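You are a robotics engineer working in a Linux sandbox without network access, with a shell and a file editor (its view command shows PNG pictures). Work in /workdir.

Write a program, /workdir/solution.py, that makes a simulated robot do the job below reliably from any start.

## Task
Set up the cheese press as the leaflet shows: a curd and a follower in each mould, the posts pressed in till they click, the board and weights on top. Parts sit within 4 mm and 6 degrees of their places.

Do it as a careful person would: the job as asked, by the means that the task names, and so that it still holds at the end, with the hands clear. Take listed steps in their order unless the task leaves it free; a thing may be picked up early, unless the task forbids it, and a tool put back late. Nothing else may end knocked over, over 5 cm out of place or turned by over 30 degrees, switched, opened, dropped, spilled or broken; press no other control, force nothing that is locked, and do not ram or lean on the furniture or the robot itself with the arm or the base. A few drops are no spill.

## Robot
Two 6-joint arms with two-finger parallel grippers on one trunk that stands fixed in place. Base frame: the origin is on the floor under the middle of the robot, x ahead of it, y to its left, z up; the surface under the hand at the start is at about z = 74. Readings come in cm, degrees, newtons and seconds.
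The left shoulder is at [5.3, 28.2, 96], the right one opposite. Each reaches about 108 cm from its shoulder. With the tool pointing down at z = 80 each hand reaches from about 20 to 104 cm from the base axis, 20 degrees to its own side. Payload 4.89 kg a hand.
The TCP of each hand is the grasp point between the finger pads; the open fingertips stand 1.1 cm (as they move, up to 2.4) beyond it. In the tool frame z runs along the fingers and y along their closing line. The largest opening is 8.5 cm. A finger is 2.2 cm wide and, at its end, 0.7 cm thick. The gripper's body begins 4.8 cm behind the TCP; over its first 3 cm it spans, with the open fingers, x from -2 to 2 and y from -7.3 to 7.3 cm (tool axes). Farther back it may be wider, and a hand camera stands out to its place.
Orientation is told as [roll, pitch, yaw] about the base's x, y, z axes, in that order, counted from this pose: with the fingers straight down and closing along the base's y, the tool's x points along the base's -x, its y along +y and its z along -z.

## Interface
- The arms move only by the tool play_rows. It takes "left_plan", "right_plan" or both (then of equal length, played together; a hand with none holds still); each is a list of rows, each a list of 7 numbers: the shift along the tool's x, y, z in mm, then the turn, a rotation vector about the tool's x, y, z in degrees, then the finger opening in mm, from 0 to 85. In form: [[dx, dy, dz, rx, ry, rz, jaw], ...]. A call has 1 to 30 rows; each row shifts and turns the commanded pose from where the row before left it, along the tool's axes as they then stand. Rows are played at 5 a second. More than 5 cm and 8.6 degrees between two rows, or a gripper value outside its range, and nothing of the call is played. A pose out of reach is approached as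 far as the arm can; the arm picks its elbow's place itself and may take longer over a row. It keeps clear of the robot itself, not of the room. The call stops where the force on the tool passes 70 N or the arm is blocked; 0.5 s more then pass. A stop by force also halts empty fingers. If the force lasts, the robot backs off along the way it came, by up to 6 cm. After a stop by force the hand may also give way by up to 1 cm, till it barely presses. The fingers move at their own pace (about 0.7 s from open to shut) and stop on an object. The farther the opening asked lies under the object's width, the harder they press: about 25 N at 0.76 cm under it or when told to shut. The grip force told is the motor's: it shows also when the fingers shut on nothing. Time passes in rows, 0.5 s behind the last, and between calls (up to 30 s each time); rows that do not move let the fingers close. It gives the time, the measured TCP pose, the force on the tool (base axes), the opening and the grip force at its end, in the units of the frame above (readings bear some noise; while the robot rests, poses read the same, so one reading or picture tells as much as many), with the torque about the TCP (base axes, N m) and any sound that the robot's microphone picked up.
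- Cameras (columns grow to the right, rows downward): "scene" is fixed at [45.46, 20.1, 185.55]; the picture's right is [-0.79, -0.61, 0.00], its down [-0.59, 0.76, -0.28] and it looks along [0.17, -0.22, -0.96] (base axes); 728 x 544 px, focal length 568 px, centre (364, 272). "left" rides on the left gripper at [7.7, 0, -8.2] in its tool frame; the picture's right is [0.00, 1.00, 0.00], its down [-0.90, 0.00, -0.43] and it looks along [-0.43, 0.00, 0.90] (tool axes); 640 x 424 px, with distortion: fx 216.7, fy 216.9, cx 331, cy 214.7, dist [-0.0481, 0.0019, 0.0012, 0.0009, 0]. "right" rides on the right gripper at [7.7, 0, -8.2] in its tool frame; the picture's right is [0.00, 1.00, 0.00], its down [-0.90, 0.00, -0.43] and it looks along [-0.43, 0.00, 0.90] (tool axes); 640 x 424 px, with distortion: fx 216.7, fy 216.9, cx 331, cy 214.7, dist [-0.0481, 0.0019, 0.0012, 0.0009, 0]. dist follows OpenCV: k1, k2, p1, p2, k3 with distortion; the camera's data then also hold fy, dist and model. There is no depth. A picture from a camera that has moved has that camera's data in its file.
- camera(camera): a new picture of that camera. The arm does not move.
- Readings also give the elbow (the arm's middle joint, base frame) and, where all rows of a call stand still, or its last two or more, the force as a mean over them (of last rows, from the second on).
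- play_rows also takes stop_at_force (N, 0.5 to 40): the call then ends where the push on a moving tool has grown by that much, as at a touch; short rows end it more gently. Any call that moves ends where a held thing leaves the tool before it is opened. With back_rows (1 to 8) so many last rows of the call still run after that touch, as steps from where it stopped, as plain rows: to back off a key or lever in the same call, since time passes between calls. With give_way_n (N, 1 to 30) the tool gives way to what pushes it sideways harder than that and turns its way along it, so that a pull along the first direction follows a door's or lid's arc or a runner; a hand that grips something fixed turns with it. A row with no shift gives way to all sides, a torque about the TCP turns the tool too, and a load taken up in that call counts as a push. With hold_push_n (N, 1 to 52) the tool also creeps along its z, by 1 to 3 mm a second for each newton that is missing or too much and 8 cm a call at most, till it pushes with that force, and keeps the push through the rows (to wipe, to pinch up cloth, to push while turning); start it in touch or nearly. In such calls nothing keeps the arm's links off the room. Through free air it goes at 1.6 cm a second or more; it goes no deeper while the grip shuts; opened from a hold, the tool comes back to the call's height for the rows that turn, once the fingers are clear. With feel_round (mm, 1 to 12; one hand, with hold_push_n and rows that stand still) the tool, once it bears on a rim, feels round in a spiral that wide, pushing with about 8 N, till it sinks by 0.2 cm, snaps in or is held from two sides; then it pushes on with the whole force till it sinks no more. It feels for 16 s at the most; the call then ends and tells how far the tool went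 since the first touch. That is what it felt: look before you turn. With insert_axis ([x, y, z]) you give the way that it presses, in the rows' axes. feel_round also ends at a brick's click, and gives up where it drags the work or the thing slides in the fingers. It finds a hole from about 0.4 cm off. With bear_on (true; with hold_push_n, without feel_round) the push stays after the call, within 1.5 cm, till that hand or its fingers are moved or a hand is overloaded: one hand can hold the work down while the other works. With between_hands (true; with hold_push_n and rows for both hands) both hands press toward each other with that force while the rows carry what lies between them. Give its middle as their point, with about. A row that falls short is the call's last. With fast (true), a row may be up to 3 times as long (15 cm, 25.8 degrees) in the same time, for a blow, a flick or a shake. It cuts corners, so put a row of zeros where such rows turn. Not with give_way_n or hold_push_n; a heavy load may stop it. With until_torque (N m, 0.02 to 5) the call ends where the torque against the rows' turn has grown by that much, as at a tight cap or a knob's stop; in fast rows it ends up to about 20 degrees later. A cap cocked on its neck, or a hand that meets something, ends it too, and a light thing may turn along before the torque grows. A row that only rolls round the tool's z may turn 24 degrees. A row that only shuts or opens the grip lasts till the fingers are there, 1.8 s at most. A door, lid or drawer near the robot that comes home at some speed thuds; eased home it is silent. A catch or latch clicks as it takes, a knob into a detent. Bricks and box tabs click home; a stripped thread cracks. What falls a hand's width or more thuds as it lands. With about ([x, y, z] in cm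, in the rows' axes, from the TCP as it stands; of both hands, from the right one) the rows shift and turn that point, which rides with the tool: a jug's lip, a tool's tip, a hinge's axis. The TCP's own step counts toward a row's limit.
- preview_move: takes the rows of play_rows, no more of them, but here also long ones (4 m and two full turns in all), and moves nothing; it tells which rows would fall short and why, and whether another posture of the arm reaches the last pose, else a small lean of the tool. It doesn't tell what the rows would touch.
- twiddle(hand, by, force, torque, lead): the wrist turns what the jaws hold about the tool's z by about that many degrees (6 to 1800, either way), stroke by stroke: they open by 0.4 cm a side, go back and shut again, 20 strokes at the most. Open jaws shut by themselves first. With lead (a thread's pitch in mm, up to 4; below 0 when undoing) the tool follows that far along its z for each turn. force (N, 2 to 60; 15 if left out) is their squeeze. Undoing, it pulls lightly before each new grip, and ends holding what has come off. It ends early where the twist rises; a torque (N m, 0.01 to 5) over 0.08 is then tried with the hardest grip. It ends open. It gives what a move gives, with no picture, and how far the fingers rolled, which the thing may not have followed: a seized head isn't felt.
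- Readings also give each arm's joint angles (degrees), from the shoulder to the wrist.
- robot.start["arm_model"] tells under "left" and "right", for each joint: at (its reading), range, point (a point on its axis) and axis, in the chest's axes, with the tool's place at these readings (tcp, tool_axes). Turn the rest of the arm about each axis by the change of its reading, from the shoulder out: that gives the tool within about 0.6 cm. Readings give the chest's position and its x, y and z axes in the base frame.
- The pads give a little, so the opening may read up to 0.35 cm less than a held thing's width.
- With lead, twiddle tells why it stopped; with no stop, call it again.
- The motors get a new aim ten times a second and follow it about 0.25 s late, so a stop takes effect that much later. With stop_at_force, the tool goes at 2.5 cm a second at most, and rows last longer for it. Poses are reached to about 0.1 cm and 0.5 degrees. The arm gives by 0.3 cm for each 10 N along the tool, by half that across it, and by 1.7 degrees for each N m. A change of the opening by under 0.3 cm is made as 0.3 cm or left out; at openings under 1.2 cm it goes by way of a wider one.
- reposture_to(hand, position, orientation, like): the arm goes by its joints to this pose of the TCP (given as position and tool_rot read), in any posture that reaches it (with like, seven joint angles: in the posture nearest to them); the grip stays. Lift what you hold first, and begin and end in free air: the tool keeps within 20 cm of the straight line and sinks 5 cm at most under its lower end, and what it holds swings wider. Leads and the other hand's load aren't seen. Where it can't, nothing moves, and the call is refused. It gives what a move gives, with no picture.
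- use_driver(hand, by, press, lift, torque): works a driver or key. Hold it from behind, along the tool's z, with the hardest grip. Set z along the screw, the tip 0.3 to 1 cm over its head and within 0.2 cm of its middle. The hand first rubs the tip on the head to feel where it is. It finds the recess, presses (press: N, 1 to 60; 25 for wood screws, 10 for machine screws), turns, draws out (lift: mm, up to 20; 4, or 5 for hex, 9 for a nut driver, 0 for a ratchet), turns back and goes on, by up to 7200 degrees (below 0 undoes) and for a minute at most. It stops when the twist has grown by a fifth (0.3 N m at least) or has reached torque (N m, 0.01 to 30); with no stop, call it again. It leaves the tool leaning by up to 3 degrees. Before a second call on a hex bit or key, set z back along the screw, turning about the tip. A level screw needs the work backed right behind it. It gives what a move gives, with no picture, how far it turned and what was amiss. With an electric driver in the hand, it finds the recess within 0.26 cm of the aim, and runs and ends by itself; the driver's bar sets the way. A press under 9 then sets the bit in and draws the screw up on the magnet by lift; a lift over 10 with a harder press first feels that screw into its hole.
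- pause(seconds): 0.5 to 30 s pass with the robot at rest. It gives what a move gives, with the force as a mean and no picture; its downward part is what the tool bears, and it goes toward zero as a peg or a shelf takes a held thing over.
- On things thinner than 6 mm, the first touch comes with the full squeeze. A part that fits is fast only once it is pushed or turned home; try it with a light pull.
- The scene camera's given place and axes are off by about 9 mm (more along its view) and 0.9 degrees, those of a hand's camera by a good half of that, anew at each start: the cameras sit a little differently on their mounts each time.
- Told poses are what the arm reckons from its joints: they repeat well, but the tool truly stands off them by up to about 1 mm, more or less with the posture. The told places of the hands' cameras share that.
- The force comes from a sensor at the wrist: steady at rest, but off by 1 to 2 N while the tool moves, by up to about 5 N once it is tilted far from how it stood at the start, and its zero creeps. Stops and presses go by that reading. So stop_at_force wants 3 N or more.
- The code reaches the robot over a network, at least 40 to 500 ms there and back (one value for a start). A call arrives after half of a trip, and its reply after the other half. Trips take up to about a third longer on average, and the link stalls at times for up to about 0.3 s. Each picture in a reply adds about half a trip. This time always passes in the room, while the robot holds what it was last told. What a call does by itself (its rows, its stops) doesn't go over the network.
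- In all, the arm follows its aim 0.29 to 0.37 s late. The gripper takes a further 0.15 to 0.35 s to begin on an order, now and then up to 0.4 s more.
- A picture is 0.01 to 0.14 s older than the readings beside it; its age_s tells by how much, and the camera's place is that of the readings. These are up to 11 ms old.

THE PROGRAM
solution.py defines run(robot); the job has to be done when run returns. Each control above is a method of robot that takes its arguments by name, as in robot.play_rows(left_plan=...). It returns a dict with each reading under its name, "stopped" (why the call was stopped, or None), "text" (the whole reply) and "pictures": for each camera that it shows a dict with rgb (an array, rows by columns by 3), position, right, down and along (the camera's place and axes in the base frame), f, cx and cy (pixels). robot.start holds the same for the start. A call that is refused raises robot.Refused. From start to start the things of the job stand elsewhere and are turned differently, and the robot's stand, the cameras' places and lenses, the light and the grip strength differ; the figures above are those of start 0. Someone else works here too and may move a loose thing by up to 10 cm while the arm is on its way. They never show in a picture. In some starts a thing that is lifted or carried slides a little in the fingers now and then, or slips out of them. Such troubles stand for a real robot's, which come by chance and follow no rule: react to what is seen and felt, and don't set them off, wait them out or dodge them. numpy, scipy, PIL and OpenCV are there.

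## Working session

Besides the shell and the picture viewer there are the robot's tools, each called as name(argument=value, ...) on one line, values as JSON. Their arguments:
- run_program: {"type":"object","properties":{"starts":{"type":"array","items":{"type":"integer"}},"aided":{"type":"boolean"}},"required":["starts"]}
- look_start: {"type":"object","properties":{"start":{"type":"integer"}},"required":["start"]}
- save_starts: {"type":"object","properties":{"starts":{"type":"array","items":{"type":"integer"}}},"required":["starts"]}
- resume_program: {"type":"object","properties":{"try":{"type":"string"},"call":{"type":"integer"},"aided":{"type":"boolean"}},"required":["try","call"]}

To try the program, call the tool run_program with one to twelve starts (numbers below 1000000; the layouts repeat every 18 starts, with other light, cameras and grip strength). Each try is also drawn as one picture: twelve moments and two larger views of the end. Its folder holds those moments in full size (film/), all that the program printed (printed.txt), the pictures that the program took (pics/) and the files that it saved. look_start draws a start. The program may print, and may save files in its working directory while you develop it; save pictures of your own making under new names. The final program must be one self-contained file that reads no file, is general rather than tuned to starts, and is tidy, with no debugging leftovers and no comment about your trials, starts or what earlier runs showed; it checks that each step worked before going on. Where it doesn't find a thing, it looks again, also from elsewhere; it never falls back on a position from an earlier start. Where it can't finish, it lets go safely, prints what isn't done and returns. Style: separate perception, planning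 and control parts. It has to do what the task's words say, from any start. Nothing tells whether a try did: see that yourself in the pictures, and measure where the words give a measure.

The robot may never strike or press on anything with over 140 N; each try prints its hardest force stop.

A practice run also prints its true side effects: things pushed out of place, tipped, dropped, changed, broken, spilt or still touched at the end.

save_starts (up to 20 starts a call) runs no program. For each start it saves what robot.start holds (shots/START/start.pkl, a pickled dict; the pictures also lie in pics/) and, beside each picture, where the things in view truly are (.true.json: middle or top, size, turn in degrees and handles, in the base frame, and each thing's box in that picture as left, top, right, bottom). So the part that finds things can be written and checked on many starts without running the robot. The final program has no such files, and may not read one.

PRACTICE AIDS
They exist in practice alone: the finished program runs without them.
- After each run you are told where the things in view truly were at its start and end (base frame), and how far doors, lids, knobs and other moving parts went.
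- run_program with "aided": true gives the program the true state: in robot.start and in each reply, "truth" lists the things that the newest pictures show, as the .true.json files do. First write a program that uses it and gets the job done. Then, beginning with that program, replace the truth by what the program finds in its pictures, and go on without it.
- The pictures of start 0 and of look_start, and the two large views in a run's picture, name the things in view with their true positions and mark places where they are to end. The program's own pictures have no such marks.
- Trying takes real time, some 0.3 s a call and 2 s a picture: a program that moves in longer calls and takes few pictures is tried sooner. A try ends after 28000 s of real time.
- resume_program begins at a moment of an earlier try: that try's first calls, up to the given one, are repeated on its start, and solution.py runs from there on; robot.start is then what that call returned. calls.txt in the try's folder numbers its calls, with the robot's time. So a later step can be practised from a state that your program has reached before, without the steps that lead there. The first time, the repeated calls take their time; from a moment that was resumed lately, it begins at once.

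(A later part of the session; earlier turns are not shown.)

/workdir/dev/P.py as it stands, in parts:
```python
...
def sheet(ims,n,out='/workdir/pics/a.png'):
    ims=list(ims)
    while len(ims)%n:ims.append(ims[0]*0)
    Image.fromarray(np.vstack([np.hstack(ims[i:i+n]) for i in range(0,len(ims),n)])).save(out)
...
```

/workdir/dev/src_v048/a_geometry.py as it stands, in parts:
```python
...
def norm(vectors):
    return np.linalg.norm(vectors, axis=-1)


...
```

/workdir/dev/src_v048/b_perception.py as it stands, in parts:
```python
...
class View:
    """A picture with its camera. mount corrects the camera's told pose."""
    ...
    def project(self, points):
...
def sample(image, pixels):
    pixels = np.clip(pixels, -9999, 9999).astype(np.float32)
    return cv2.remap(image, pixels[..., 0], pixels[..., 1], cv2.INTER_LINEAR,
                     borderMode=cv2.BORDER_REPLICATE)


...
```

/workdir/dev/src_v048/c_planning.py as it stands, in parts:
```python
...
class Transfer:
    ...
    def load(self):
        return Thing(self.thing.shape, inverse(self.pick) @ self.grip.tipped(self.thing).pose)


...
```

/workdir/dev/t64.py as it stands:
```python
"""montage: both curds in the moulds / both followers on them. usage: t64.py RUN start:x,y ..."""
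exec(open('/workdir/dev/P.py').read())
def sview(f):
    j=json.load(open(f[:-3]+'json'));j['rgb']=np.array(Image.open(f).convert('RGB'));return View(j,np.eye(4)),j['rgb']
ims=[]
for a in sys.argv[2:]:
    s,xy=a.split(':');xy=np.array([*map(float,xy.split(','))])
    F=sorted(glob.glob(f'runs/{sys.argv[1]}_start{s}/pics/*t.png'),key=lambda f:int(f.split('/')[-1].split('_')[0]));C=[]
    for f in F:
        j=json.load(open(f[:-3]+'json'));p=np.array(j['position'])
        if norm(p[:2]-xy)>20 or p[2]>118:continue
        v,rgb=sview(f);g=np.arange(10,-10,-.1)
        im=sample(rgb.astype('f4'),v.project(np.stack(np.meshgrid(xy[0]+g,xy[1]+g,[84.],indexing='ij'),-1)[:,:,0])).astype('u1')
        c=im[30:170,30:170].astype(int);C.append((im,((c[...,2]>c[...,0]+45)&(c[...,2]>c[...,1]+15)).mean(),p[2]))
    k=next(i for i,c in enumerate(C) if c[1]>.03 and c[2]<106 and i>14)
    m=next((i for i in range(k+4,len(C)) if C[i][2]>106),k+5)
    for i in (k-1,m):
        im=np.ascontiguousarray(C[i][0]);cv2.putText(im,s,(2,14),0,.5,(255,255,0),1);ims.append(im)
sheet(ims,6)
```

View /workdir/runs/048_start4006/film.png

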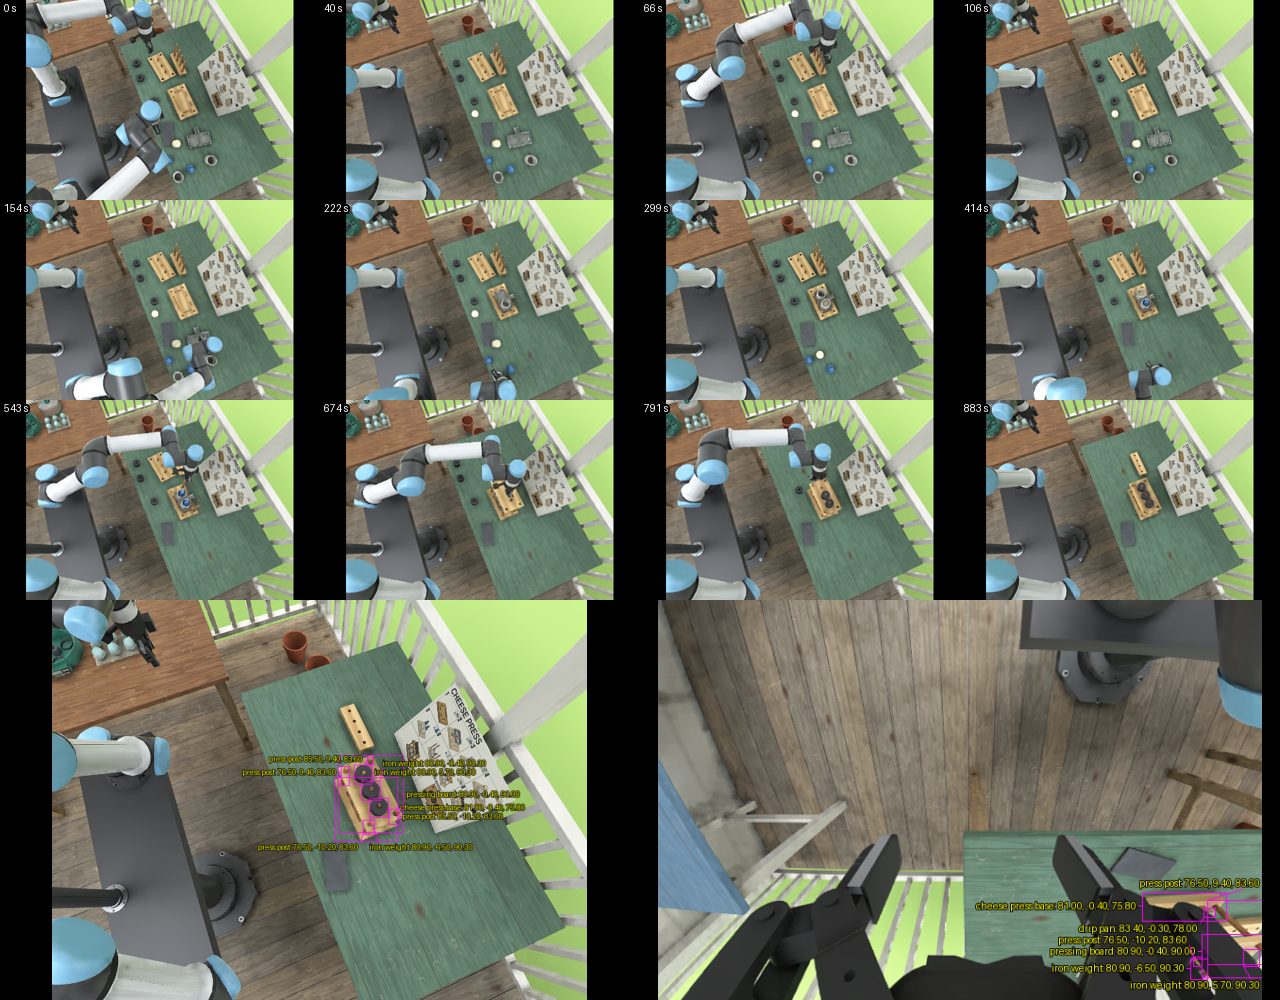

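View /workdir/pics/a.png

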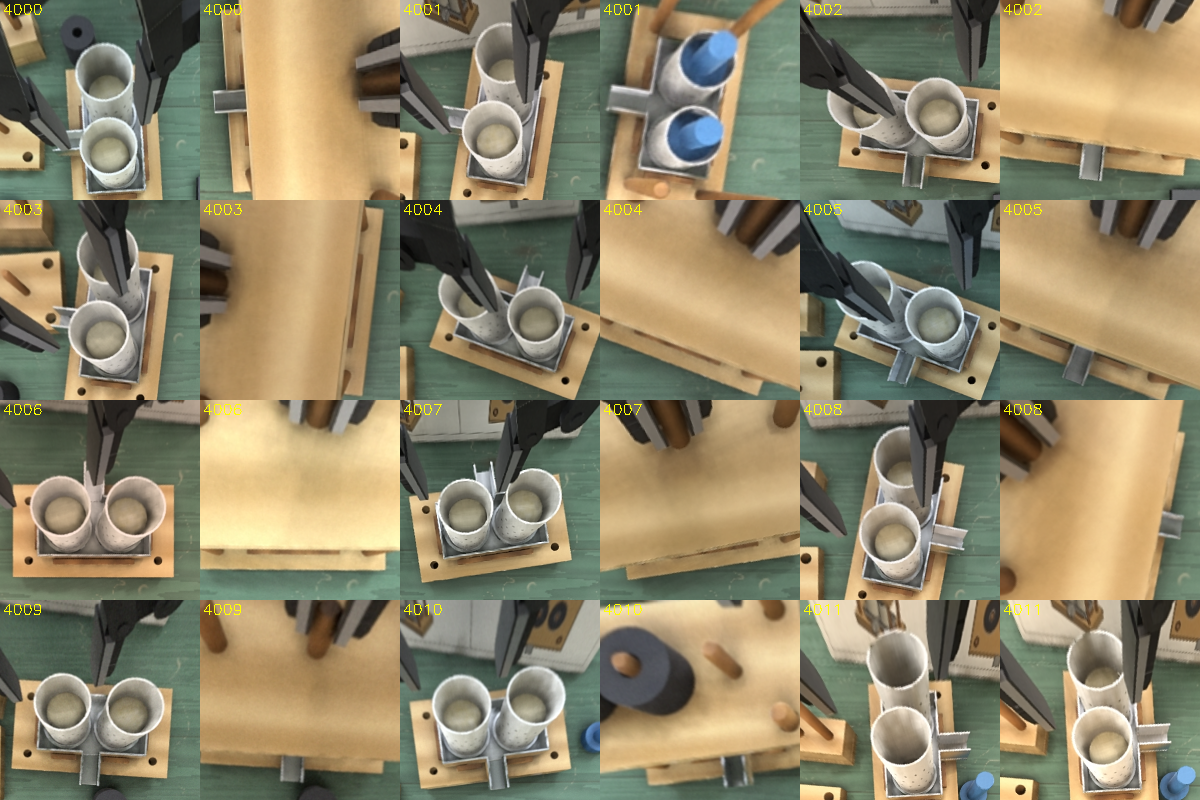

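View /workdir/runs/048_start4003/film.png

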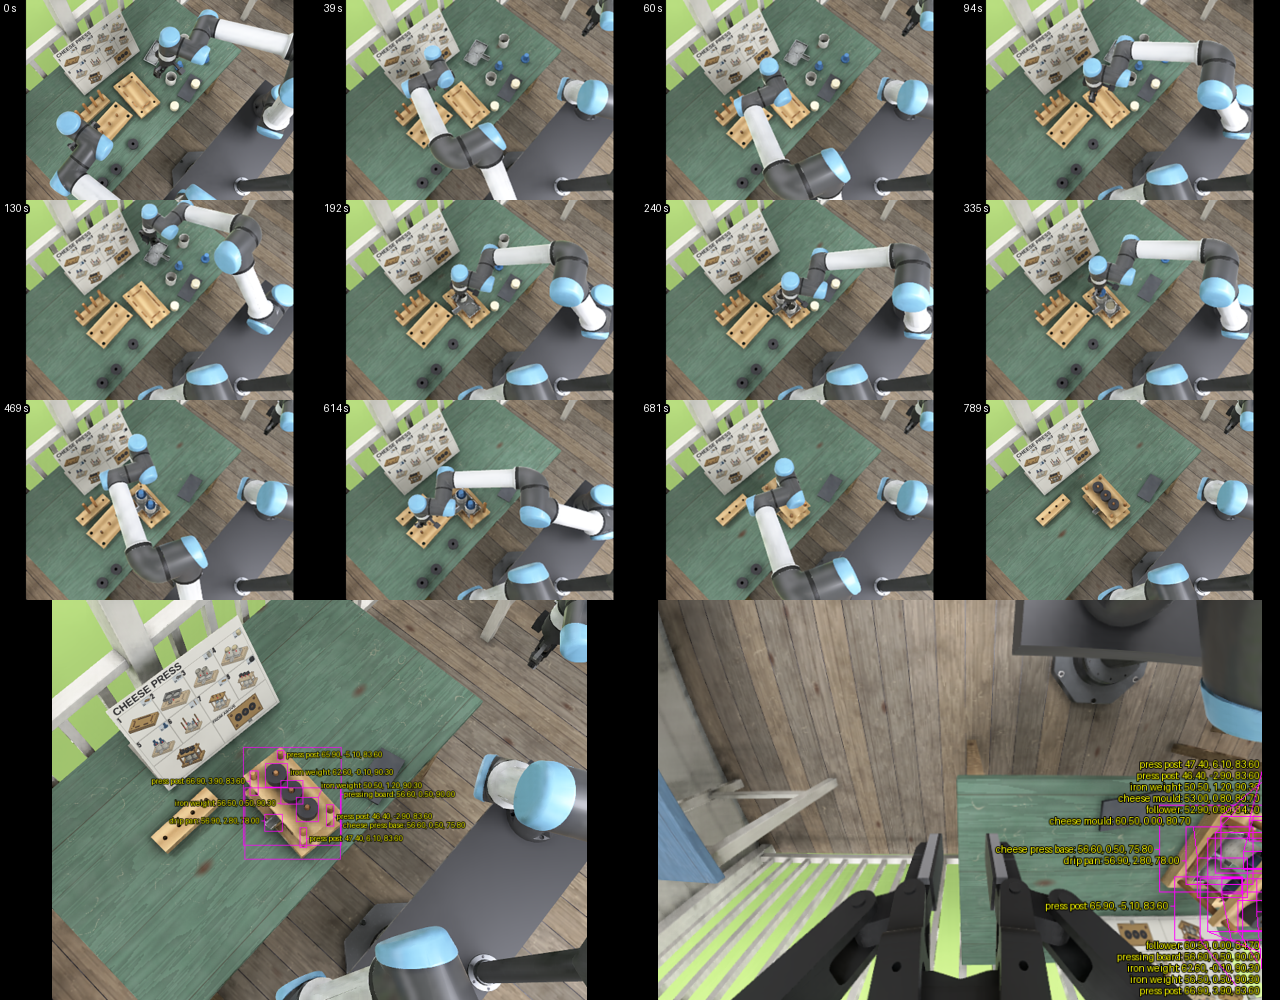

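run_program(starts=[4012,4013,4014,4015,4016,4017,4018,4019,4020,4021,4022,4023])

```text
start 4012: the program ran to its end; ended at 817 s after 446 calls; force stops 0; side effects: none; picture: runs/049_start4012/film.png
truly, at the start (base frame, cm): cheese press base middle [75.0, 4.4, 75.8], turned -92.0 degrees; drip pan middle [86.0, -19.7, 75.0], turned 0.0 degrees; cheese mould middle [63.6, -39.8, 77.3], turned 13.0 degrees; curd round middle [60.2, 7.3, 76.0], turned -169.0 degrees; follower middle [75.6, -46.3, 76.9], turned 83.0 degrees; cheese mould middle [62.2, -30.6, 77.3], turned -79.0 degrees; curd round middle [81.3, -32.1, 76.0], turned 69.0 degrees; follower middle [72.4, -14.2, 76.9], turned -30.0 degrees; pressing board middle [74.0, 31.9, 76.4], turned -92.0 degrees; iron weight middle [63.9, 50.8, 75.3], turned -83.0 degrees; iron weight middle [60.6, 39.2, 75.3], turned -27.0 degrees; iron weight middle [60.2, 18.4, 75.3], turned 58.0 degrees; press post middle [87.4, 35.8, 83.1], turned -91.0 degrees; press post middle [87.3, 30.8, 83.1], turned -91.0 degrees; press post middle [87.2, 25.8, 83.1], turned -91.0 degrees; press post middle [87.1, 20.8, 83.1], turned -91.0 degrees
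truly, at the end (base frame, cm): cheese press base middle [74.9, 4.4, 75.8], turned -92.0 degrees; drip pan middle [72.7, 4.5, 78.0], turned -92.0 degrees; cheese mould middle [75.2, 8.3, 80.7], turned 82.0 degrees; follower middle [74.9, 0.6, 84.7], turned 93.0 degrees; cheese mould middle [74.8, 0.6, 80.7], turned -35.0 degrees; follower middle [75.2, 8.4, 84.7], turned -29.0 degrees; pressing board middle [75.0, 4.5, 90.0], turned -92.0 degrees; iron weight middle [74.8, -1.5, 90.3], turned 169.0 degrees; iron weight middle [75.2, 10.6, 90.3], turned -88.0 degrees; iron weight middle [75.0, 4.5, 90.3], turned 34.0 degrees; press post middle [70.2, -5.3, 83.6], turned -93.0 degrees; press post middle [70.7, 14.3, 83.6], turned -43.0 degrees; press post middle [79.7, 14.1, 83.6], turned -43.0 degrees; press post middle [79.1, -5.5, 83.6], turned -95.0 degrees
Trouble: the follower is not where it was seen.
Trouble: a move was stopped in row 7 (left hand): the held thing left the tool; the commanded pose is now the measured one.
Trouble: a move was stopped in row 3 (left hand): the held thing left the tool; the commanded pose is now the measured one.
The cheese press is set up.

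start 4013: the program ran to its end; ended at 654 s after 368 calls; force stops 0; side effects: none; picture: runs/049_start4013/film.png
truly, at the start (base frame, cm): cheese press base middle [71.2, -10.2, 75.8], turned -85.0 degrees; drip pan middle [77.6, -49.0, 75.0], turned 128.0 degrees; cheese mould middle [63.1, -30.1, 77.3], turned -102.0 degrees; curd round middle [51.2, -4.8, 76.0], turned -81.0 degrees; follower middle [51.4, -46.5, 76.9], turned -42.0 degrees; cheese mould middle [60.5, -44.6, 77.3], turned -85.0 degrees; curd round middle [48.3, -36.2, 76.8], turned 5.0 degrees; follower middle [57.2, -57.4, 76.9], turned 103.0 degrees; pressing board middle [63.5, 17.0, 76.4], turned -90.0 degrees; iron weight middle [70.8, 35.2, 75.3], turned 119.0 degrees; iron weight middle [51.0, 20.7, 75.3], turned 99.0 degrees; iron weight middle [54.0, -15.7, 75.3], turned 139.0 degrees; press post middle [75.8, 26.3, 83.1], turned -89.0 degrees; press post middle [75.9, 21.3, 83.1], turned -89.0 degrees; press post middle [76.0, 16.3, 83.1], turned -89.0 degrees; press post middle [76.1, 11.3, 83.1], turned -89.0 degrees
truly, at the end (base frame, cm): cheese press base middle [71.3, -10.2, 75.8], turned -85.0 degrees; drip pan middle [69.0, -10.5, 78.0], turned -85.0 degrees; cheese mould middle [71.6, -14.0, 80.7], turned -96.0 degrees; follower middle [71.6, -14.0, 84.7], turned -35.0 degrees; cheese mould middle [70.9, -6.5, 80.7], turned -7.0 degrees; follower middle [70.9, -6.5, 84.7], turned 135.0 degrees; pressing board middle [71.2, -10.3, 90.0], turned -85.0 degrees; iron weight middle [71.7, -16.3, 90.3], turned 109.0 degrees; iron weight middle [70.6, -4.2, 90.3], turned 31.0 degrees; iron weight middle [71.2, -10.2, 90.3], turned 143.0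 degrees; press post middle [67.6, -20.4, 83.6], turned -95.0 degrees; press post middle [65.9, -0.8, 83.6], turned -101.0 degrees; press post middle [74.9, -0.1, 83.6], turned -40.0 degrees; press post middle [76.6, -19.6, 83.6], turned -121.0 degrees
The cheese press is set up.

start 4014: the program ran to its end; ended at 701 s after 379 calls; force stops 0; side effects: none; picture: runs/049_start4014/film.png
truly, at the start (base frame, cm): cheese press base middle [76.8, -8.4, 75.8], turned -90.0 degrees; drip pan middle [83.3, -34.2, 75.0], turned -90.0 degrees; cheese mould middle [70.2, -31.7, 77.3], turned -96.0 degrees; curd round middle [51.5, -20.4, 76.5], turned 83.0 degrees; follower middle [69.6, -49.2, 76.9], turned 67.0 degrees; cheese mould middle [61.0, -10.1, 77.3], turned 119.0 degrees; curd round middle [55.9, -30.5, 76.8], turned 94.0 degrees; follower middle [58.1, -48.7, 76.9], turned -172.0 degrees; pressing board middle [67.8, 20.9, 76.4], turned -92.0 degrees; iron weight middle [56.4, 19.5, 75.3], turned 91.0 degrees; iron weight middle [93.4, 31.3, 75.3], turned -106.0 degrees; iron weight middle [59.3, 0.8, 75.3], turned -82.0 degrees; press post middle [84.5, 26.0, 83.1], turned -105.0 degrees; press post middle [83.2, 21.1, 83.1], turned -105.0 degrees; press post middle [82.0, 16.3, 83.1], turned -105.0 degrees; press post middle [80.7, 11.5, 83.1], turned -105.0 degrees
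truly, at the end (base frame, cm): cheese press base middle [76.8, -8.4, 75.8], turned -90.0 degrees; drip pan middle [74.5, -8.3, 78.0], turned -90.0 degrees; cheese mould middle [76.8, -4.6, 80.7], turned -36.0 degrees; pressing board middle [76.8, -8.4, 90.0], turned -90.0 degrees; iron weight middle [76.9, -2.3, 90.3], turned 136.0 degrees; iron weight middle [76.9, -14.4, 90.3], turned 164.0 degrees; iron weight middle [76.8, -8.5, 90.3], turned -68.0 degrees; press post middle [81.3, 1.4, 83.6], turned 180.0 degrees; press post middle [72.3, -18.2, 83.6], turned -100.0 degrees; press post middle [72.3, 1.4, 83.6], turned -105.0 degrees; press post middle [81.3, -18.2, 83.6], turned -120.0 degrees
The cheese press is set up.

start 4015: the program ran to its end; ended at 831 s after 391 calls; force stops 0; side effects: none; picture: runs/049_start4015/film.png
truly, at the start (base frame, cm): cheese press base middle [73.4, -2.4, 75.8], turned 84.0 degrees; drip pan middle [93.8, -23.3, 75.0], turned -174.0 degrees; cheese mould middle [53.8, -3.0, 77.3], turned -128.0 degrees; curd round middle [53.3, -11.8, 76.8], turned 84.0 degrees; follower middle [56.1, -33.6, 76.9], turned -43.0 degrees; cheese mould middle [70.1, -25.7, 77.3], turned -69.0 degrees; curd round middle [59.1, -46.3, 76.0], turned 154.0 degrees; follower middle [77.4, -37.0, 76.9], turned -143.0 degrees; pressing board middle [71.2, 34.1, 76.4], turned -94.0 degrees; iron weight middle [55.8, 47.5, 75.3], turned 37.0 degrees; iron weight middle [53.1, 30.2, 75.3], turned 40.0 degrees; iron weight middle [58.1, 11.4, 75.3], turned -79.0 degrees; press post middle [83.6, 44.0, 83.1], turned -88.0 degrees; press post middle [83.8, 39.0, 83.1], turned -88.0 degrees; press post middle [83.9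, 34.0, 83.1], turned -88.0 degrees; press post middle [84.1, 29.0, 83.1], turned -88.0 degrees
truly, at the end (base frame, cm): cheese press base middle [73.5, -2.4, 75.8], turned 84.0 degrees; drip pan middle [75.8, -2.6, 78.0], turned 84.0 degrees; cheese mould middle [73.9, 1.4, 80.7], turned -122.0 degrees; cheese mould middle [73.1, -6.1, 80.7], turned -1.0 degrees; follower middle [73.1, -6.1, 84.7], turned -134.0 degrees; pressing board middle [73.4, -2.3, 90.0], turned -96.0 degrees; iron weight middle [74.1, 3.7, 90.3], turned -59.0 degrees; iron weight middle [72.9, -8.4, 90.3], turned 78.0 degrees; iron weight middle [73.4, -2.3, 90.3], turned -98.0 degrees; press post middle [77.0, -12.6, 83.6], turned -81.0 degrees; press post middle [68.0, -11.7, 83.6], turned -95.0 degrees; press post middle [69.9, 7.8, 83.6], turned -51.0 degrees; press post middle [78.9, 6.9, 83.6], turned -51.0 degrees
The cheese press is set up.

start 4016: the program ran to its end; ended at 686 s after 379 calls; force stops 0; side effects: none; picture: runs/049_start4016/film.png
truly, at the start (base frame, cm): cheese press base middle [66.5, -10.0, 75.8], turned -87.0 degrees; drip pan middle [70.5, -35.7, 75.0], turned 112.0 degrees; cheese mould middle [56.7, -33.0, 77.3], turned -84.0 degrees; curd round middle [46.4, -9.3, 76.0], turned -121.0 degrees; follower middle [52.2, -43.2, 76.9], turned 178.0 degrees; cheese mould middle [57.5, -53.0, 77.3], turned -123.0 degrees; curd round middle [49.3, -17.5, 76.0], turned 125.0 degrees; follower middle [75.1, -54.6, 76.9], turned 37.0 degrees; pressing board middle [56.5, 20.3, 76.4], turned -93.0 degrees; iron weight middle [43.7, 25.6, 75.3], turned 152.0 degrees; iron weight middle [39.3, 4.2, 75.3], turned -93.0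 degrees; iron weight middle [44.0, 16.5, 75.3], turned -73.0 degrees; press post middle [72.7, 23.1, 83.1], turned -101.0 degrees; press post middle [71.8, 18.1, 83.1], turned -101.0 degrees; press post middle [70.8, 13.2, 83.1], turned -101.0 degrees; press post middle [69.9, 8.3, 83.1], turned -101.0 degrees
truly, at the end (base frame, cm): cheese press base middle [66.5, -10.0, 75.8], turned -87.0 degrees; drip pan middle [64.3, -10.1, 78.0], turned -87.0 degrees; cheese mould middle [66.8, -13.7, 80.7], turned -83.0 degrees; follower middle [66.9, -13.7, 84.7], turned 179.0 degrees; cheese mould middle [66.3, -6.2, 80.7], turned -43.0 degrees; follower middle [66.3, -6.2, 84.7], turned 39.0 degrees; pressing board middle [66.4, -10.0, 90.0], turned -87.0 degrees; iron weight middle [66.7, -16.0, 90.3], turned 137.0 degrees; iron weight middle [66.3, -9.9, 90.3], turned -106.0 degrees; iron weight middle [66.1, -3.9, 90.3], turned -117.0 degrees; press post middle [61.5, -0.5, 83.6], turned -102.0 degrees; press post middle [62.5, -20.1, 83.6], turned -55.0 degrees; press post middle [71.5, -19.6, 83.6], turned -149.0 degrees; press post middle [70.5, 0.0, 83.6], turned -104.0 degrees
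The cheese press is set up.

start 4017: the program ran to its end; ended at 872 s after 476 calls; force stops 0; side effects: none; picture: runs/049_start4017/film.png
truly, at the start (base frame, cm): cheese press base middle [69.1, -4.5, 75.8], turned -90.0 degrees; drip pan middle [81.7, -42.0, 75.0], turned 85.0 degrees; cheese mould middle [78.2, -25.1, 77.3], turned -92.0 degrees; curd round middle [67.9, -52.8, 76.0], turned 148.0 degrees; follower middle [55.1, -52.1, 76.9], turned -111.0 degrees; cheese mould middle [67.5, -23.9, 77.3], turned -51.0 degrees; curd round middle [48.7, -33.7, 76.4], turned -41.0 degrees; follower middle [49.6, -41.8, 76.9], turned 105.0 degrees; pressing board middle [63.5, 22.0, 76.4], turned -90.0 degrees; iron weight middle [52.1, 4.7, 75.3], turned 120.0 degrees; iron weight middle [54.8, 39.0, 75.3], turned 78.0 degrees; iron weight middle [49.4, -7.8, 75.3], turned 59.0 degrees; press post middle [75.2, 28.8, 83.1], turned -75.0 degrees; press post middle [76.4, 24.0, 83.1], turned -75.0 degrees; press post middle [77.7, 19.2, 83.1], turned -75.0 degrees; press post middle [79.0, 14.3, 83.1], turned -75.0 degrees
truly, at the end (base frame, cm): cheese press base middle [69.1, -4.5, 75.8], turned -90.0 degrees; drip pan middle [66.9, -4.5, 78.0], turned -90.0 degrees; cheese mould middle [69.2, -0.7, 80.7], turned -29.0 degrees; follower middle [69.2, -0.6, 84.7], turned -109.0 degrees; cheese mould middle [69.2, -8.4, 80.7], turned -56.0 degrees; follower middle [69.2, -8.4, 84.7], turned 105.0 degrees; pressing board middle [69.0, -4.6, 90.0], turned -90.0 degrees; iron weight middle [69.0, -4.6, 90.3], turned 121.0 degrees; iron weight middle [69.0, -10.7, 90.3], turned -30.0 degrees; iron weight middle [69.1,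 1.4, 90.3], turned 113.0 degrees; press post middle [73.6, -14.3, 83.6], turned -76.0 degrees; press post middle [64.6, 5.3, 83.6], turned -73.0 degrees; press post middle [73.6, 5.3, 83.6], turned -45.0 degrees; press post middle [64.6, -14.3, 83.6], turned -74.0 degrees
Trouble: a move was stopped in row 17 (right hand): the held thing left the tool; the commanded pose is now the measured one.
Trouble: a move was stopped in row 8 (left hand): the held thing left the tool; the commanded pose is now the measured one.
The cheese press is set up.

start 4018: the program ran to its end; ended at 920 s after 503 calls; force stops 0; side effects: none; picture: runs/049_start4018/film.png
truly, at the start (base frame, cm): cheese press base middle [65.3, 2.2, 75.8], turned -176.0 degrees; drip pan middle [89.1, -36.4, 75.0], turned 4.0 degrees; cheese mould middle [87.9, -1.4, 77.3], turned 97.0 degrees; curd round middle [76.8, -13.8, 76.0], turned 25.0 degrees; follower middle [67.9, -35.8, 76.9], turned -172.0 degrees; cheese mould middle [77.0, -50.1, 77.3], turned -169.0 degrees; curd round middle [70.1, -24.4, 76.0], turned 178.0 degrees; follower middle [57.7, -37.0, 76.9], turned -27.0 degrees; pressing board middle [68.5, 27.0, 76.4], turned -90.0 degrees; iron weight middle [56.3, 38.6, 75.3], turned -109.0 degrees; iron weight middle [53.7, 20.7, 75.3], turned -136.0 degrees; iron weight middle [83.3, 8.4, 75.3], turned 85.0 degrees; press post middle [80.7, 32.6, 83.1], turned -75.0 degrees; press post middle [82.0, 27.8, 83.1], turned -75.0 degrees; press post middle [83.3, 22.9, 83.1], turned -75.0 degrees; press post middle [84.6, 18.1, 83.1], turned -75.0 degrees
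truly, at the end (base frame, cm): cheese press base middle [65.3, 2.3, 75.8], turned -176.0 degrees; drip pan middle [65.1, 4.5, 78.0], turned -176.0 degrees; cheese mould middle [61.4, 2.1, 80.7], turned 102.0 degrees; follower middle [69.1, 2.5, 84.7], turned -172.0 degrees; cheese mould middle [69.1, 2.4, 80.7], turned -149.0 degrees; follower middle [61.4, 2.0, 84.7], turned -25.0 degrees; pressing board middle [65.3, 2.3, 90.0], turned -176.0 degrees; iron weight middle [71.3, 2.7, 90.3], turned -107.0 degrees; iron weight middle [65.2, 2.3, 90.3], turned -145.0 degrees; iron weight middle [59.2, 1.9, 90.3], turned -125.0 degrees; press post middle [75.4, -1.6, 83.6], turned -52.0 degrees; press post middle [55.2, 6.1, 83.6], turned -85.0 degrees; press post middle [74.8, 7.4, 83.6], turned -45.0 degrees; press post middle [55.8, -2.9, 83.6], turned -86.0 degrees
Trouble: the mould has shifted in the fingers.
Trouble: the mould is not where it was seen.
Trouble: a move was stopped in row 6 (right hand): the held thing left the tool; the commanded pose is now the measured one.
The cheese press is set up.

start 4019: the program ran to its end; ended at 998 s after 481 calls; force stops 0; side effects: none; picture: runs/049_start4019/film.png
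truly, at the start (base frame, cm): cheese press base middle [73.3, 7.5, 75.8], turned 171.0 degrees; drip pan middle [94.4, -28.6, 75.0], turned 38.0 degrees; cheese mould middle [54.4, 3.9, 77.3], turned -56.0 degrees; curd round middle [51.1, -12.1, 76.5], turned -10.0 degrees; follower middle [81.6, -11.6, 76.9], turned 55.0 degrees; cheese mould middle [67.4, -26.7, 77.3], turned 66.0 degrees; curd round middle [67.9, -9.6, 76.0], turned -39.0 degrees; follower middle [68.1, -50.0, 76.9], turned 65.0 degrees; pressing board middle [68.9, 34.7, 76.4], turned -93.0 degrees; iron weight middle [93.5, 40.1, 75.3], turned -163.0 degrees; iron weight middle [52.7, 14.2, 75.3], turned -26.0 degrees; iron weight middle [57.0, 25.4, 75.3], turned 92.0 degrees; press post middle [81.4, 43.8, 83.1], turned -92.0 degrees; press post middle [81.2, 38.8, 83.1], turned -92.0 degrees; press post middle [81.1, 33.8, 83.1], turned -92.0 degrees; press post middle [80.9, 28.9, 83.1], turned -92.0 degrees
truly, at the end (base frame, cm): cheese press base middle [73.4, 7.5, 75.8], turned 171.0 degrees; drip pan middle [73.8, 9.8, 78.0], turned 170.0 degrees; cheese mould middle [77.1, 7.0, 80.7], turned -53.0 degrees; follower middle [77.2, 7.0, 84.7], turned 61.0 degrees; cheese mould middle [69.7, 8.1, 80.7], turned 73.0 degrees; follower middle [69.7, 8.1, 84.7], turned 72.0 degrees; pressing board middle [73.3, 7.5, 90.0], turned 170.0 degrees; iron weight middle [67.3, 8.5, 90.3], turned -169.0 degrees; iron weight middle [73.3, 7.5, 90.3], turned -21.0 degrees; iron weight middle [79.3, 6.5, 90.3], turned 84.0 degrees; press post middle [63.0, 4.7, 83.6], turned -97.0 degrees; press post middle [82.3, 1.4, 83.6], turned -51.0 degrees; press post middle [64.4, 13.5, 83.6], turned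 -110.0 degrees; press post middle [83.8, 10.3, 83.6], turned -51.0 degrees
Trouble: the drip pan is not where it was seen.
The cheese press is set up.

start 4020: the program ran to its end; ended at 677 s after 378 calls; force stops 0; side effects: none; picture: runs/049_start4020/film.png
truly, at the start (base frame, cm): cheese press base middle [81.2, 3.9, 75.8], turned -96.0 degrees; drip pan middle [98.6, -21.2, 75.0], turned -82.0 degrees; cheese mould middle [95.4, -5.2, 77.3], turned 92.0 degrees; curd round middle [68.0, -28.2, 76.0], turned 165.0 degrees; follower middle [81.2, -39.4, 76.9], turned 165.0 degrees; cheese mould middle [85.6, -24.7, 77.3], turned 65.0 degrees; curd round middle [71.8, -36.7, 76.0], turned 84.0 degrees; follower middle [90.9, -36.7, 76.9], turned -175.0 degrees; pressing board middle [79.6, 41.4, 76.4], turned -90.0 degrees; iron weight middle [65.2, 28.2, 75.3], turned -4.0 degrees; iron weight middle [64.9, 0.2, 75.3], turned -21.0 degrees; iron weight middle [66.0, 18.9, 75.3], turned 151.0 degrees; press post middle [93.2, 42.9, 83.1], turned -86.0 degrees; press post middle [93.5, 37.9, 83.1], turned -86.0 degrees; press post middle [93.9, 32.9, 83.1], turned -86.0 degrees; press post middle [94.2, 28.0, 83.1], turned -86.0 degrees
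truly, at the end (base frame, cm): cheese press base middle [81.1, 3.9, 75.8], turned -96.0 degrees; drip pan middle [78.8, 4.1, 78.0], turned -96.0 degrees; cheese mould middle [80.7, 0.1, 80.7], turned 133.0 degrees; follower middle [80.6, 0.1, 84.7], turned 170.0 degrees; cheese mould middle [81.5, 7.7, 80.7], turned 87.0 degrees; follower middle [81.5, 7.7, 84.7], turned -165.0 degrees; pressing board middle [81.2, 3.8, 90.0], turned -95.0 degrees; iron weight middle [80.6, -2.2, 90.3], turned -12.0 degrees; iron weight middle [81.2, 3.8, 90.3], turned -55.0 degrees; iron weight middle [81.7, 9.8, 90.3], turned 99.0 degrees; press post middle [75.7, -5.4, 83.6], turned -97.0 degrees; press post middle [77.6, 14.1, 83.6], turned -124.0 degrees; press post middle [84.6, -6.3, 83.6], turned -156.0 degrees; press post middle [86.5, 13.2, 83.6], turned -126.0 degrees
The cheese press is set up.

start 4021: the program ran to its end; ended at 635 s after 370 calls; force stops 0; side effects: none; picture: runs/049_start4021/film.png
truly, at the start (base frame, cm): cheese press base middle [64.4, -0.1, 75.8], turned 174.0 degrees; drip pan middle [72.5, -27.8, 75.0], turned -76.0 degrees; cheese mould middle [56.5, -20.0, 77.3], turned -22.0 degrees; curd round middle [44.2, -27.4, 76.8], turned 95.0 degrees; follower middle [50.6, -44.6, 76.9], turned -108.0 degrees; cheese mould middle [67.1, -43.6, 77.3], turned -18.0 degrees; curd round middle [44.4, -9.4, 76.0], turned -142.0 degrees; follower middle [58.8, -30.1, 76.9], turned -172.0 degrees; pressing board middle [63.5, 22.0, 76.4], turned -87.0 degrees; iron weight middle [44.4, 45.9, 75.3], turned -99.0 degrees; iron weight middle [44.0, 36.4, 75.3], turned 94.0 degrees; iron weight middle [46.7, 21.2,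 75.3], turned 132.0 degrees; press post middle [76.0, 30.0, 83.1], turned -91.0 degrees; press post middle [76.0, 25.0, 83.1], turned -91.0 degrees; press post middle [75.9, 20.0, 83.1], turned -91.0 degrees; press post middle [75.8, 15.0, 83.1], turned -91.0 degrees
truly, at the end (base frame, cm): cheese press base middle [64.5, -0.1, 75.8], turned 174.0 degrees; drip pan middle [64.8, 2.2, 78.0], turned 173.0 degrees; cheese mould middle [68.4, -0.6, 80.7], turned -10.0 degrees; follower middle [60.9, 0.4, 84.7], turned -102.0 degrees; cheese mould middle [60.9, 0.3, 80.7], turned -9.0 degrees; follower middle [68.4, -0.5, 84.7], turned -168.0 degrees; pressing board middle [64.5, 0.0, 90.0], turned -6.0 degrees; iron weight middle [58.4, 0.7, 90.3], turned -105.0 degrees; iron weight middle [70.5, -0.7, 90.3], turned 88.0 degrees; iron weight middle [64.4, 0.0, 90.3], turned 124.0 degrees; press post middle [54.2, -3.4, 83.6], turned -96.0 degrees; press post middle [55.2, 5.5, 83.6], turned -66.0 degrees; press post middle [73.7, -5.6, 83.6], turned -50.0 degrees; press post middle [74.7, 3.3, 83.6], turned -50.0 degrees
The cheese press is set up.

start 4022: the program ran to its end; ended at 853 s after 471 calls; force stops 0; side effects: none; picture: runs/049_start4022/film.png
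truly, at the start (base frame, cm): cheese press base middle [68.8, -6.2, 75.8], turned 69.0 degrees; drip pan middle [86.1, -32.3, 75.0], turned -77.0 degrees; cheese mould middle [67.8, -26.3, 77.3], turned -65.0 degrees; curd round middle [49.3, -19.7, 76.8], turned 42.0 degrees; follower middle [59.2, -45.0, 76.9], turned 4.0 degrees; cheese mould middle [69.9, -37.9, 77.3], turned -124.0 degrees; curd round middle [64.1, -54.9, 76.0], turned -137.0 degrees; follower middle [51.3, -40.3, 76.9], turned -88.0 degrees; pressing board middle [60.9, 24.8, 76.4], turned -90.0 degrees; iron weight middle [49.3, 14.3, 75.3], turned -110.0 degrees; iron weight middle [61.8, 46.4, 75.3], turned 28.0 degrees; iron weight middle [52.0, -8.9, 75.3], turned 139.0 degrees; press post middle [80.0, 32.1, 83.1], turned -108.0 degrees; press post middle [78.4, 27.3, 83.1], turned -108.0 degrees; press post middle [76.9, 22.6, 83.1], turned -108.0 degrees; press post middle [75.3, 17.8, 83.1], turned -108.0 degrees
truly, at the end (base frame, cm): cheese press base middle [68.8, -6.2, 75.8], turned 69.0 degrees; drip pan middle [71.0, -7.0, 78.0], turned 69.0 degrees; cheese mould middle [70.2, -2.7, 80.7], turned -82.0 degrees; follower middle [67.6, -9.8, 84.7], turned 15.0 degrees; cheese mould middle [67.6, -9.7, 80.7], turned -66.0 degrees; pressing board middle [68.8, -6.3, 90.0], turned -111.0 degrees; iron weight middle [68.8, -6.3, 90.3], turned -113.0 degrees; iron weight middle [66.7, -11.9, 90.3], turned 84.0 degrees; iron weight middle [71.0, -0.6, 90.3], turned -151.0 degrees; press post middle [76.5, 1.3, 83.6], turned 177.0 degrees; press post middle [69.5, -17.0, 83.6], turned 161.0 degrees; press post middle [68.1, 4.5, 83.6], turned 175.0 degrees; press post middle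 [61.1, -13.8, 83.6], turned -126.0 degrees
Trouble: the mould is not where it was seen.
Trouble: a move was stopped in row 10 (right hand): the held thing left the tool; the commanded pose is now the measured one.
The cheese press is set up.

start 4023: the program ran to its end; ended at 821 s after 414 calls; force stops 0; side effects: none; picture: runs/049_start4023/film.png
truly, at the start (base frame, cm): cheese press base middle [72.7, -0.4, 75.8], turned -110.0 degrees; drip pan middle [73.5, -26.9, 75.0], turned 170.0 degrees; cheese mould middle [56.6, 8.4, 77.3], turned -92.0 degrees; curd round middle [47.5, -38.1, 76.0], turned -144.0 degrees; follower middle [60.5, -19.8, 76.9], turned -5.0 degrees; cheese mould middle [53.1, -51.6, 77.3], turned 87.0 degrees; curd round middle [49.8, -22.6, 76.8], turned -139.0 degrees; follower middle [63.1, -39.4, 76.9], turned -81.0 degrees; pressing board middle [63.5, 27.0, 76.4], turned -90.0 degrees; iron weight middle [84.7, 37.7, 75.3], turned -114.0 degrees; iron weight middle [54.5, 44.3, 75.3], turned 163.0 degrees; iron weight middle [50.9, 17.0, 75.3], turned 57.0 degrees; press post middle [75.8, 35.7, 83.1], turned -90.0 degrees; press post middle [75.8, 30.7, 83.1], turned -90.0 degrees; press post middle [75.7, 25.7, 83.1], turned -90.0 degrees; press post middle [75.7, 20.7, 83.1], turned -90.0 degrees
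truly, at the end (base frame, cm): cheese press base middle [72.7, -0.4, 75.8], turned -110.0 degrees; drip pan middle [70.5, 0.4, 78.0], turned -111.0 degrees; cheese mould middle [73.9, 3.1, 80.7], turned -98.0 degrees; cheese mould middle [71.4, -3.9, 80.7], turned 141.0 degrees; follower middle [71.4, -3.9, 84.7], turned -70.0 degrees; pressing board middle [72.6, -0.4, 90.0], turned -111.0 degrees; iron weight middle [70.5, -6.1, 90.3], turned -67.0 degrees; iron weight middle [74.8, 5.3, 90.3], turned -140.0 degrees; iron weight middle [72.5, -0.4, 90.3], turned 50.0 degrees; press post middle [65.0, -8.0, 83.6], turned -95.0 degrees; press post middle [71.8, 10.4, 83.6], turned -49.0 degrees; press post middle [73.5, -11.1, 83.6], turned -64.0 degrees; press post middle [80.3, 7.3, 83.6], turned -52.0 degrees
Trouble: a move was stopped in row 7 (left hand): the held thing left the tool; the commanded pose is now the measured one.
The cheese press is set up.
```

```bash
cd /workdir && ls runs/049_start4012 && A="4012:74.9,4.4 4013:71.3,-10.2 4014:76.8,-8.4 4015:73.5,-2.4 4016:66.5,-10.0 4017:69.1,-4.5 4018:65.3,2.3 4019:73.4,7.5 4020:81.1,3.9 4021:64.5,-0.1 4022:68.8,-6.2 4023:72.7,-0.4" && python dev/t64.py 049 $A && cp pics/a.png pics/curds049.png
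cat > dev/t70.py <<'E'
"""montage: the hand-camera picture of the press with most blue (followers). usage: RUN:start:x,y ..."""
exec(open('/workdir/dev/P.py').read())
ims=[]
for a in sys.argv[1:]:
    r,s,xy=a.split(':');xy=np.array([*map(float,xy.split(','))])
    best=None
    for f in glob.glob(f'runs/{r}_start{s}/pics/*t.png'):
        j=json.load(open(f[:-3]+'json'));p=np.array(j['position'])
        if norm(p[:2]-xy)>22 or p[2]>125:continue
        j['rgb']=rgb=np.array(Image.open(f).convert('RGB'));v=View(j,np.eye(4));g=np.arange(12,-12,-.12)
        im=sample(rgb.astype('f4'),v.project(np.stack(np.meshgrid(xy[0]+g,xy[1]+g,[84.],indexing='ij'),-1)[:,:,0])).astype('u1')
        c=im[40:160,40:160].astype(int);b=((c[...,2]>c[...,0]+55)&(c[...,2]>c[...,1]+20)).astype('u1')
        n,_,st,_=cv2.connectedComponentsWithStats(b);ar=sorted(st[1:,4],reverse=True)+[0,0]
        if best is None or ar[1]>best[0]:best=(ar[1],im)
    im=np.ascontiguousarray(best[1]);cv2.putText(im,s,(2,14),0,.5,(255,255,0),1);ims.append(im)
sheet(ims,6)
E
B="4000:65.3,2.2 4001:73.3,7.5 4002:81.2,3.9 4003:56.6,0.5 4004:68.8,-6.2 4005:72.7,-0.4 4006:81.0,-0.4 4007:76.4,-16.3 4008:75.2,5.1 4009:73.9,-5.1 4010:90.9,-11.4 4011:88.8,1.8"
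python dev/t70.py $(for x in $B; do echo 048:$x; done) $(for x in $A; do echo 049:$x; done) && cp pics/a.png pics/followers.png; cat runs/049_start4012/printed.txt; grep -l "truly" -r runs/049_start4012 | head
```

```text
calls.txt
film
film.png
pics
printed.txt
solution.py
Trouble: the follower is not where it was seen.
Trouble: a move was stopped in row 7 (left hand): the held thing left the tool; the commanded pose is now the measured one.
Trouble: a move was stopped in row 3 (left hand): the held thing left the tool; the commanded pose is now the measured one.
The cheese press is set up.
```

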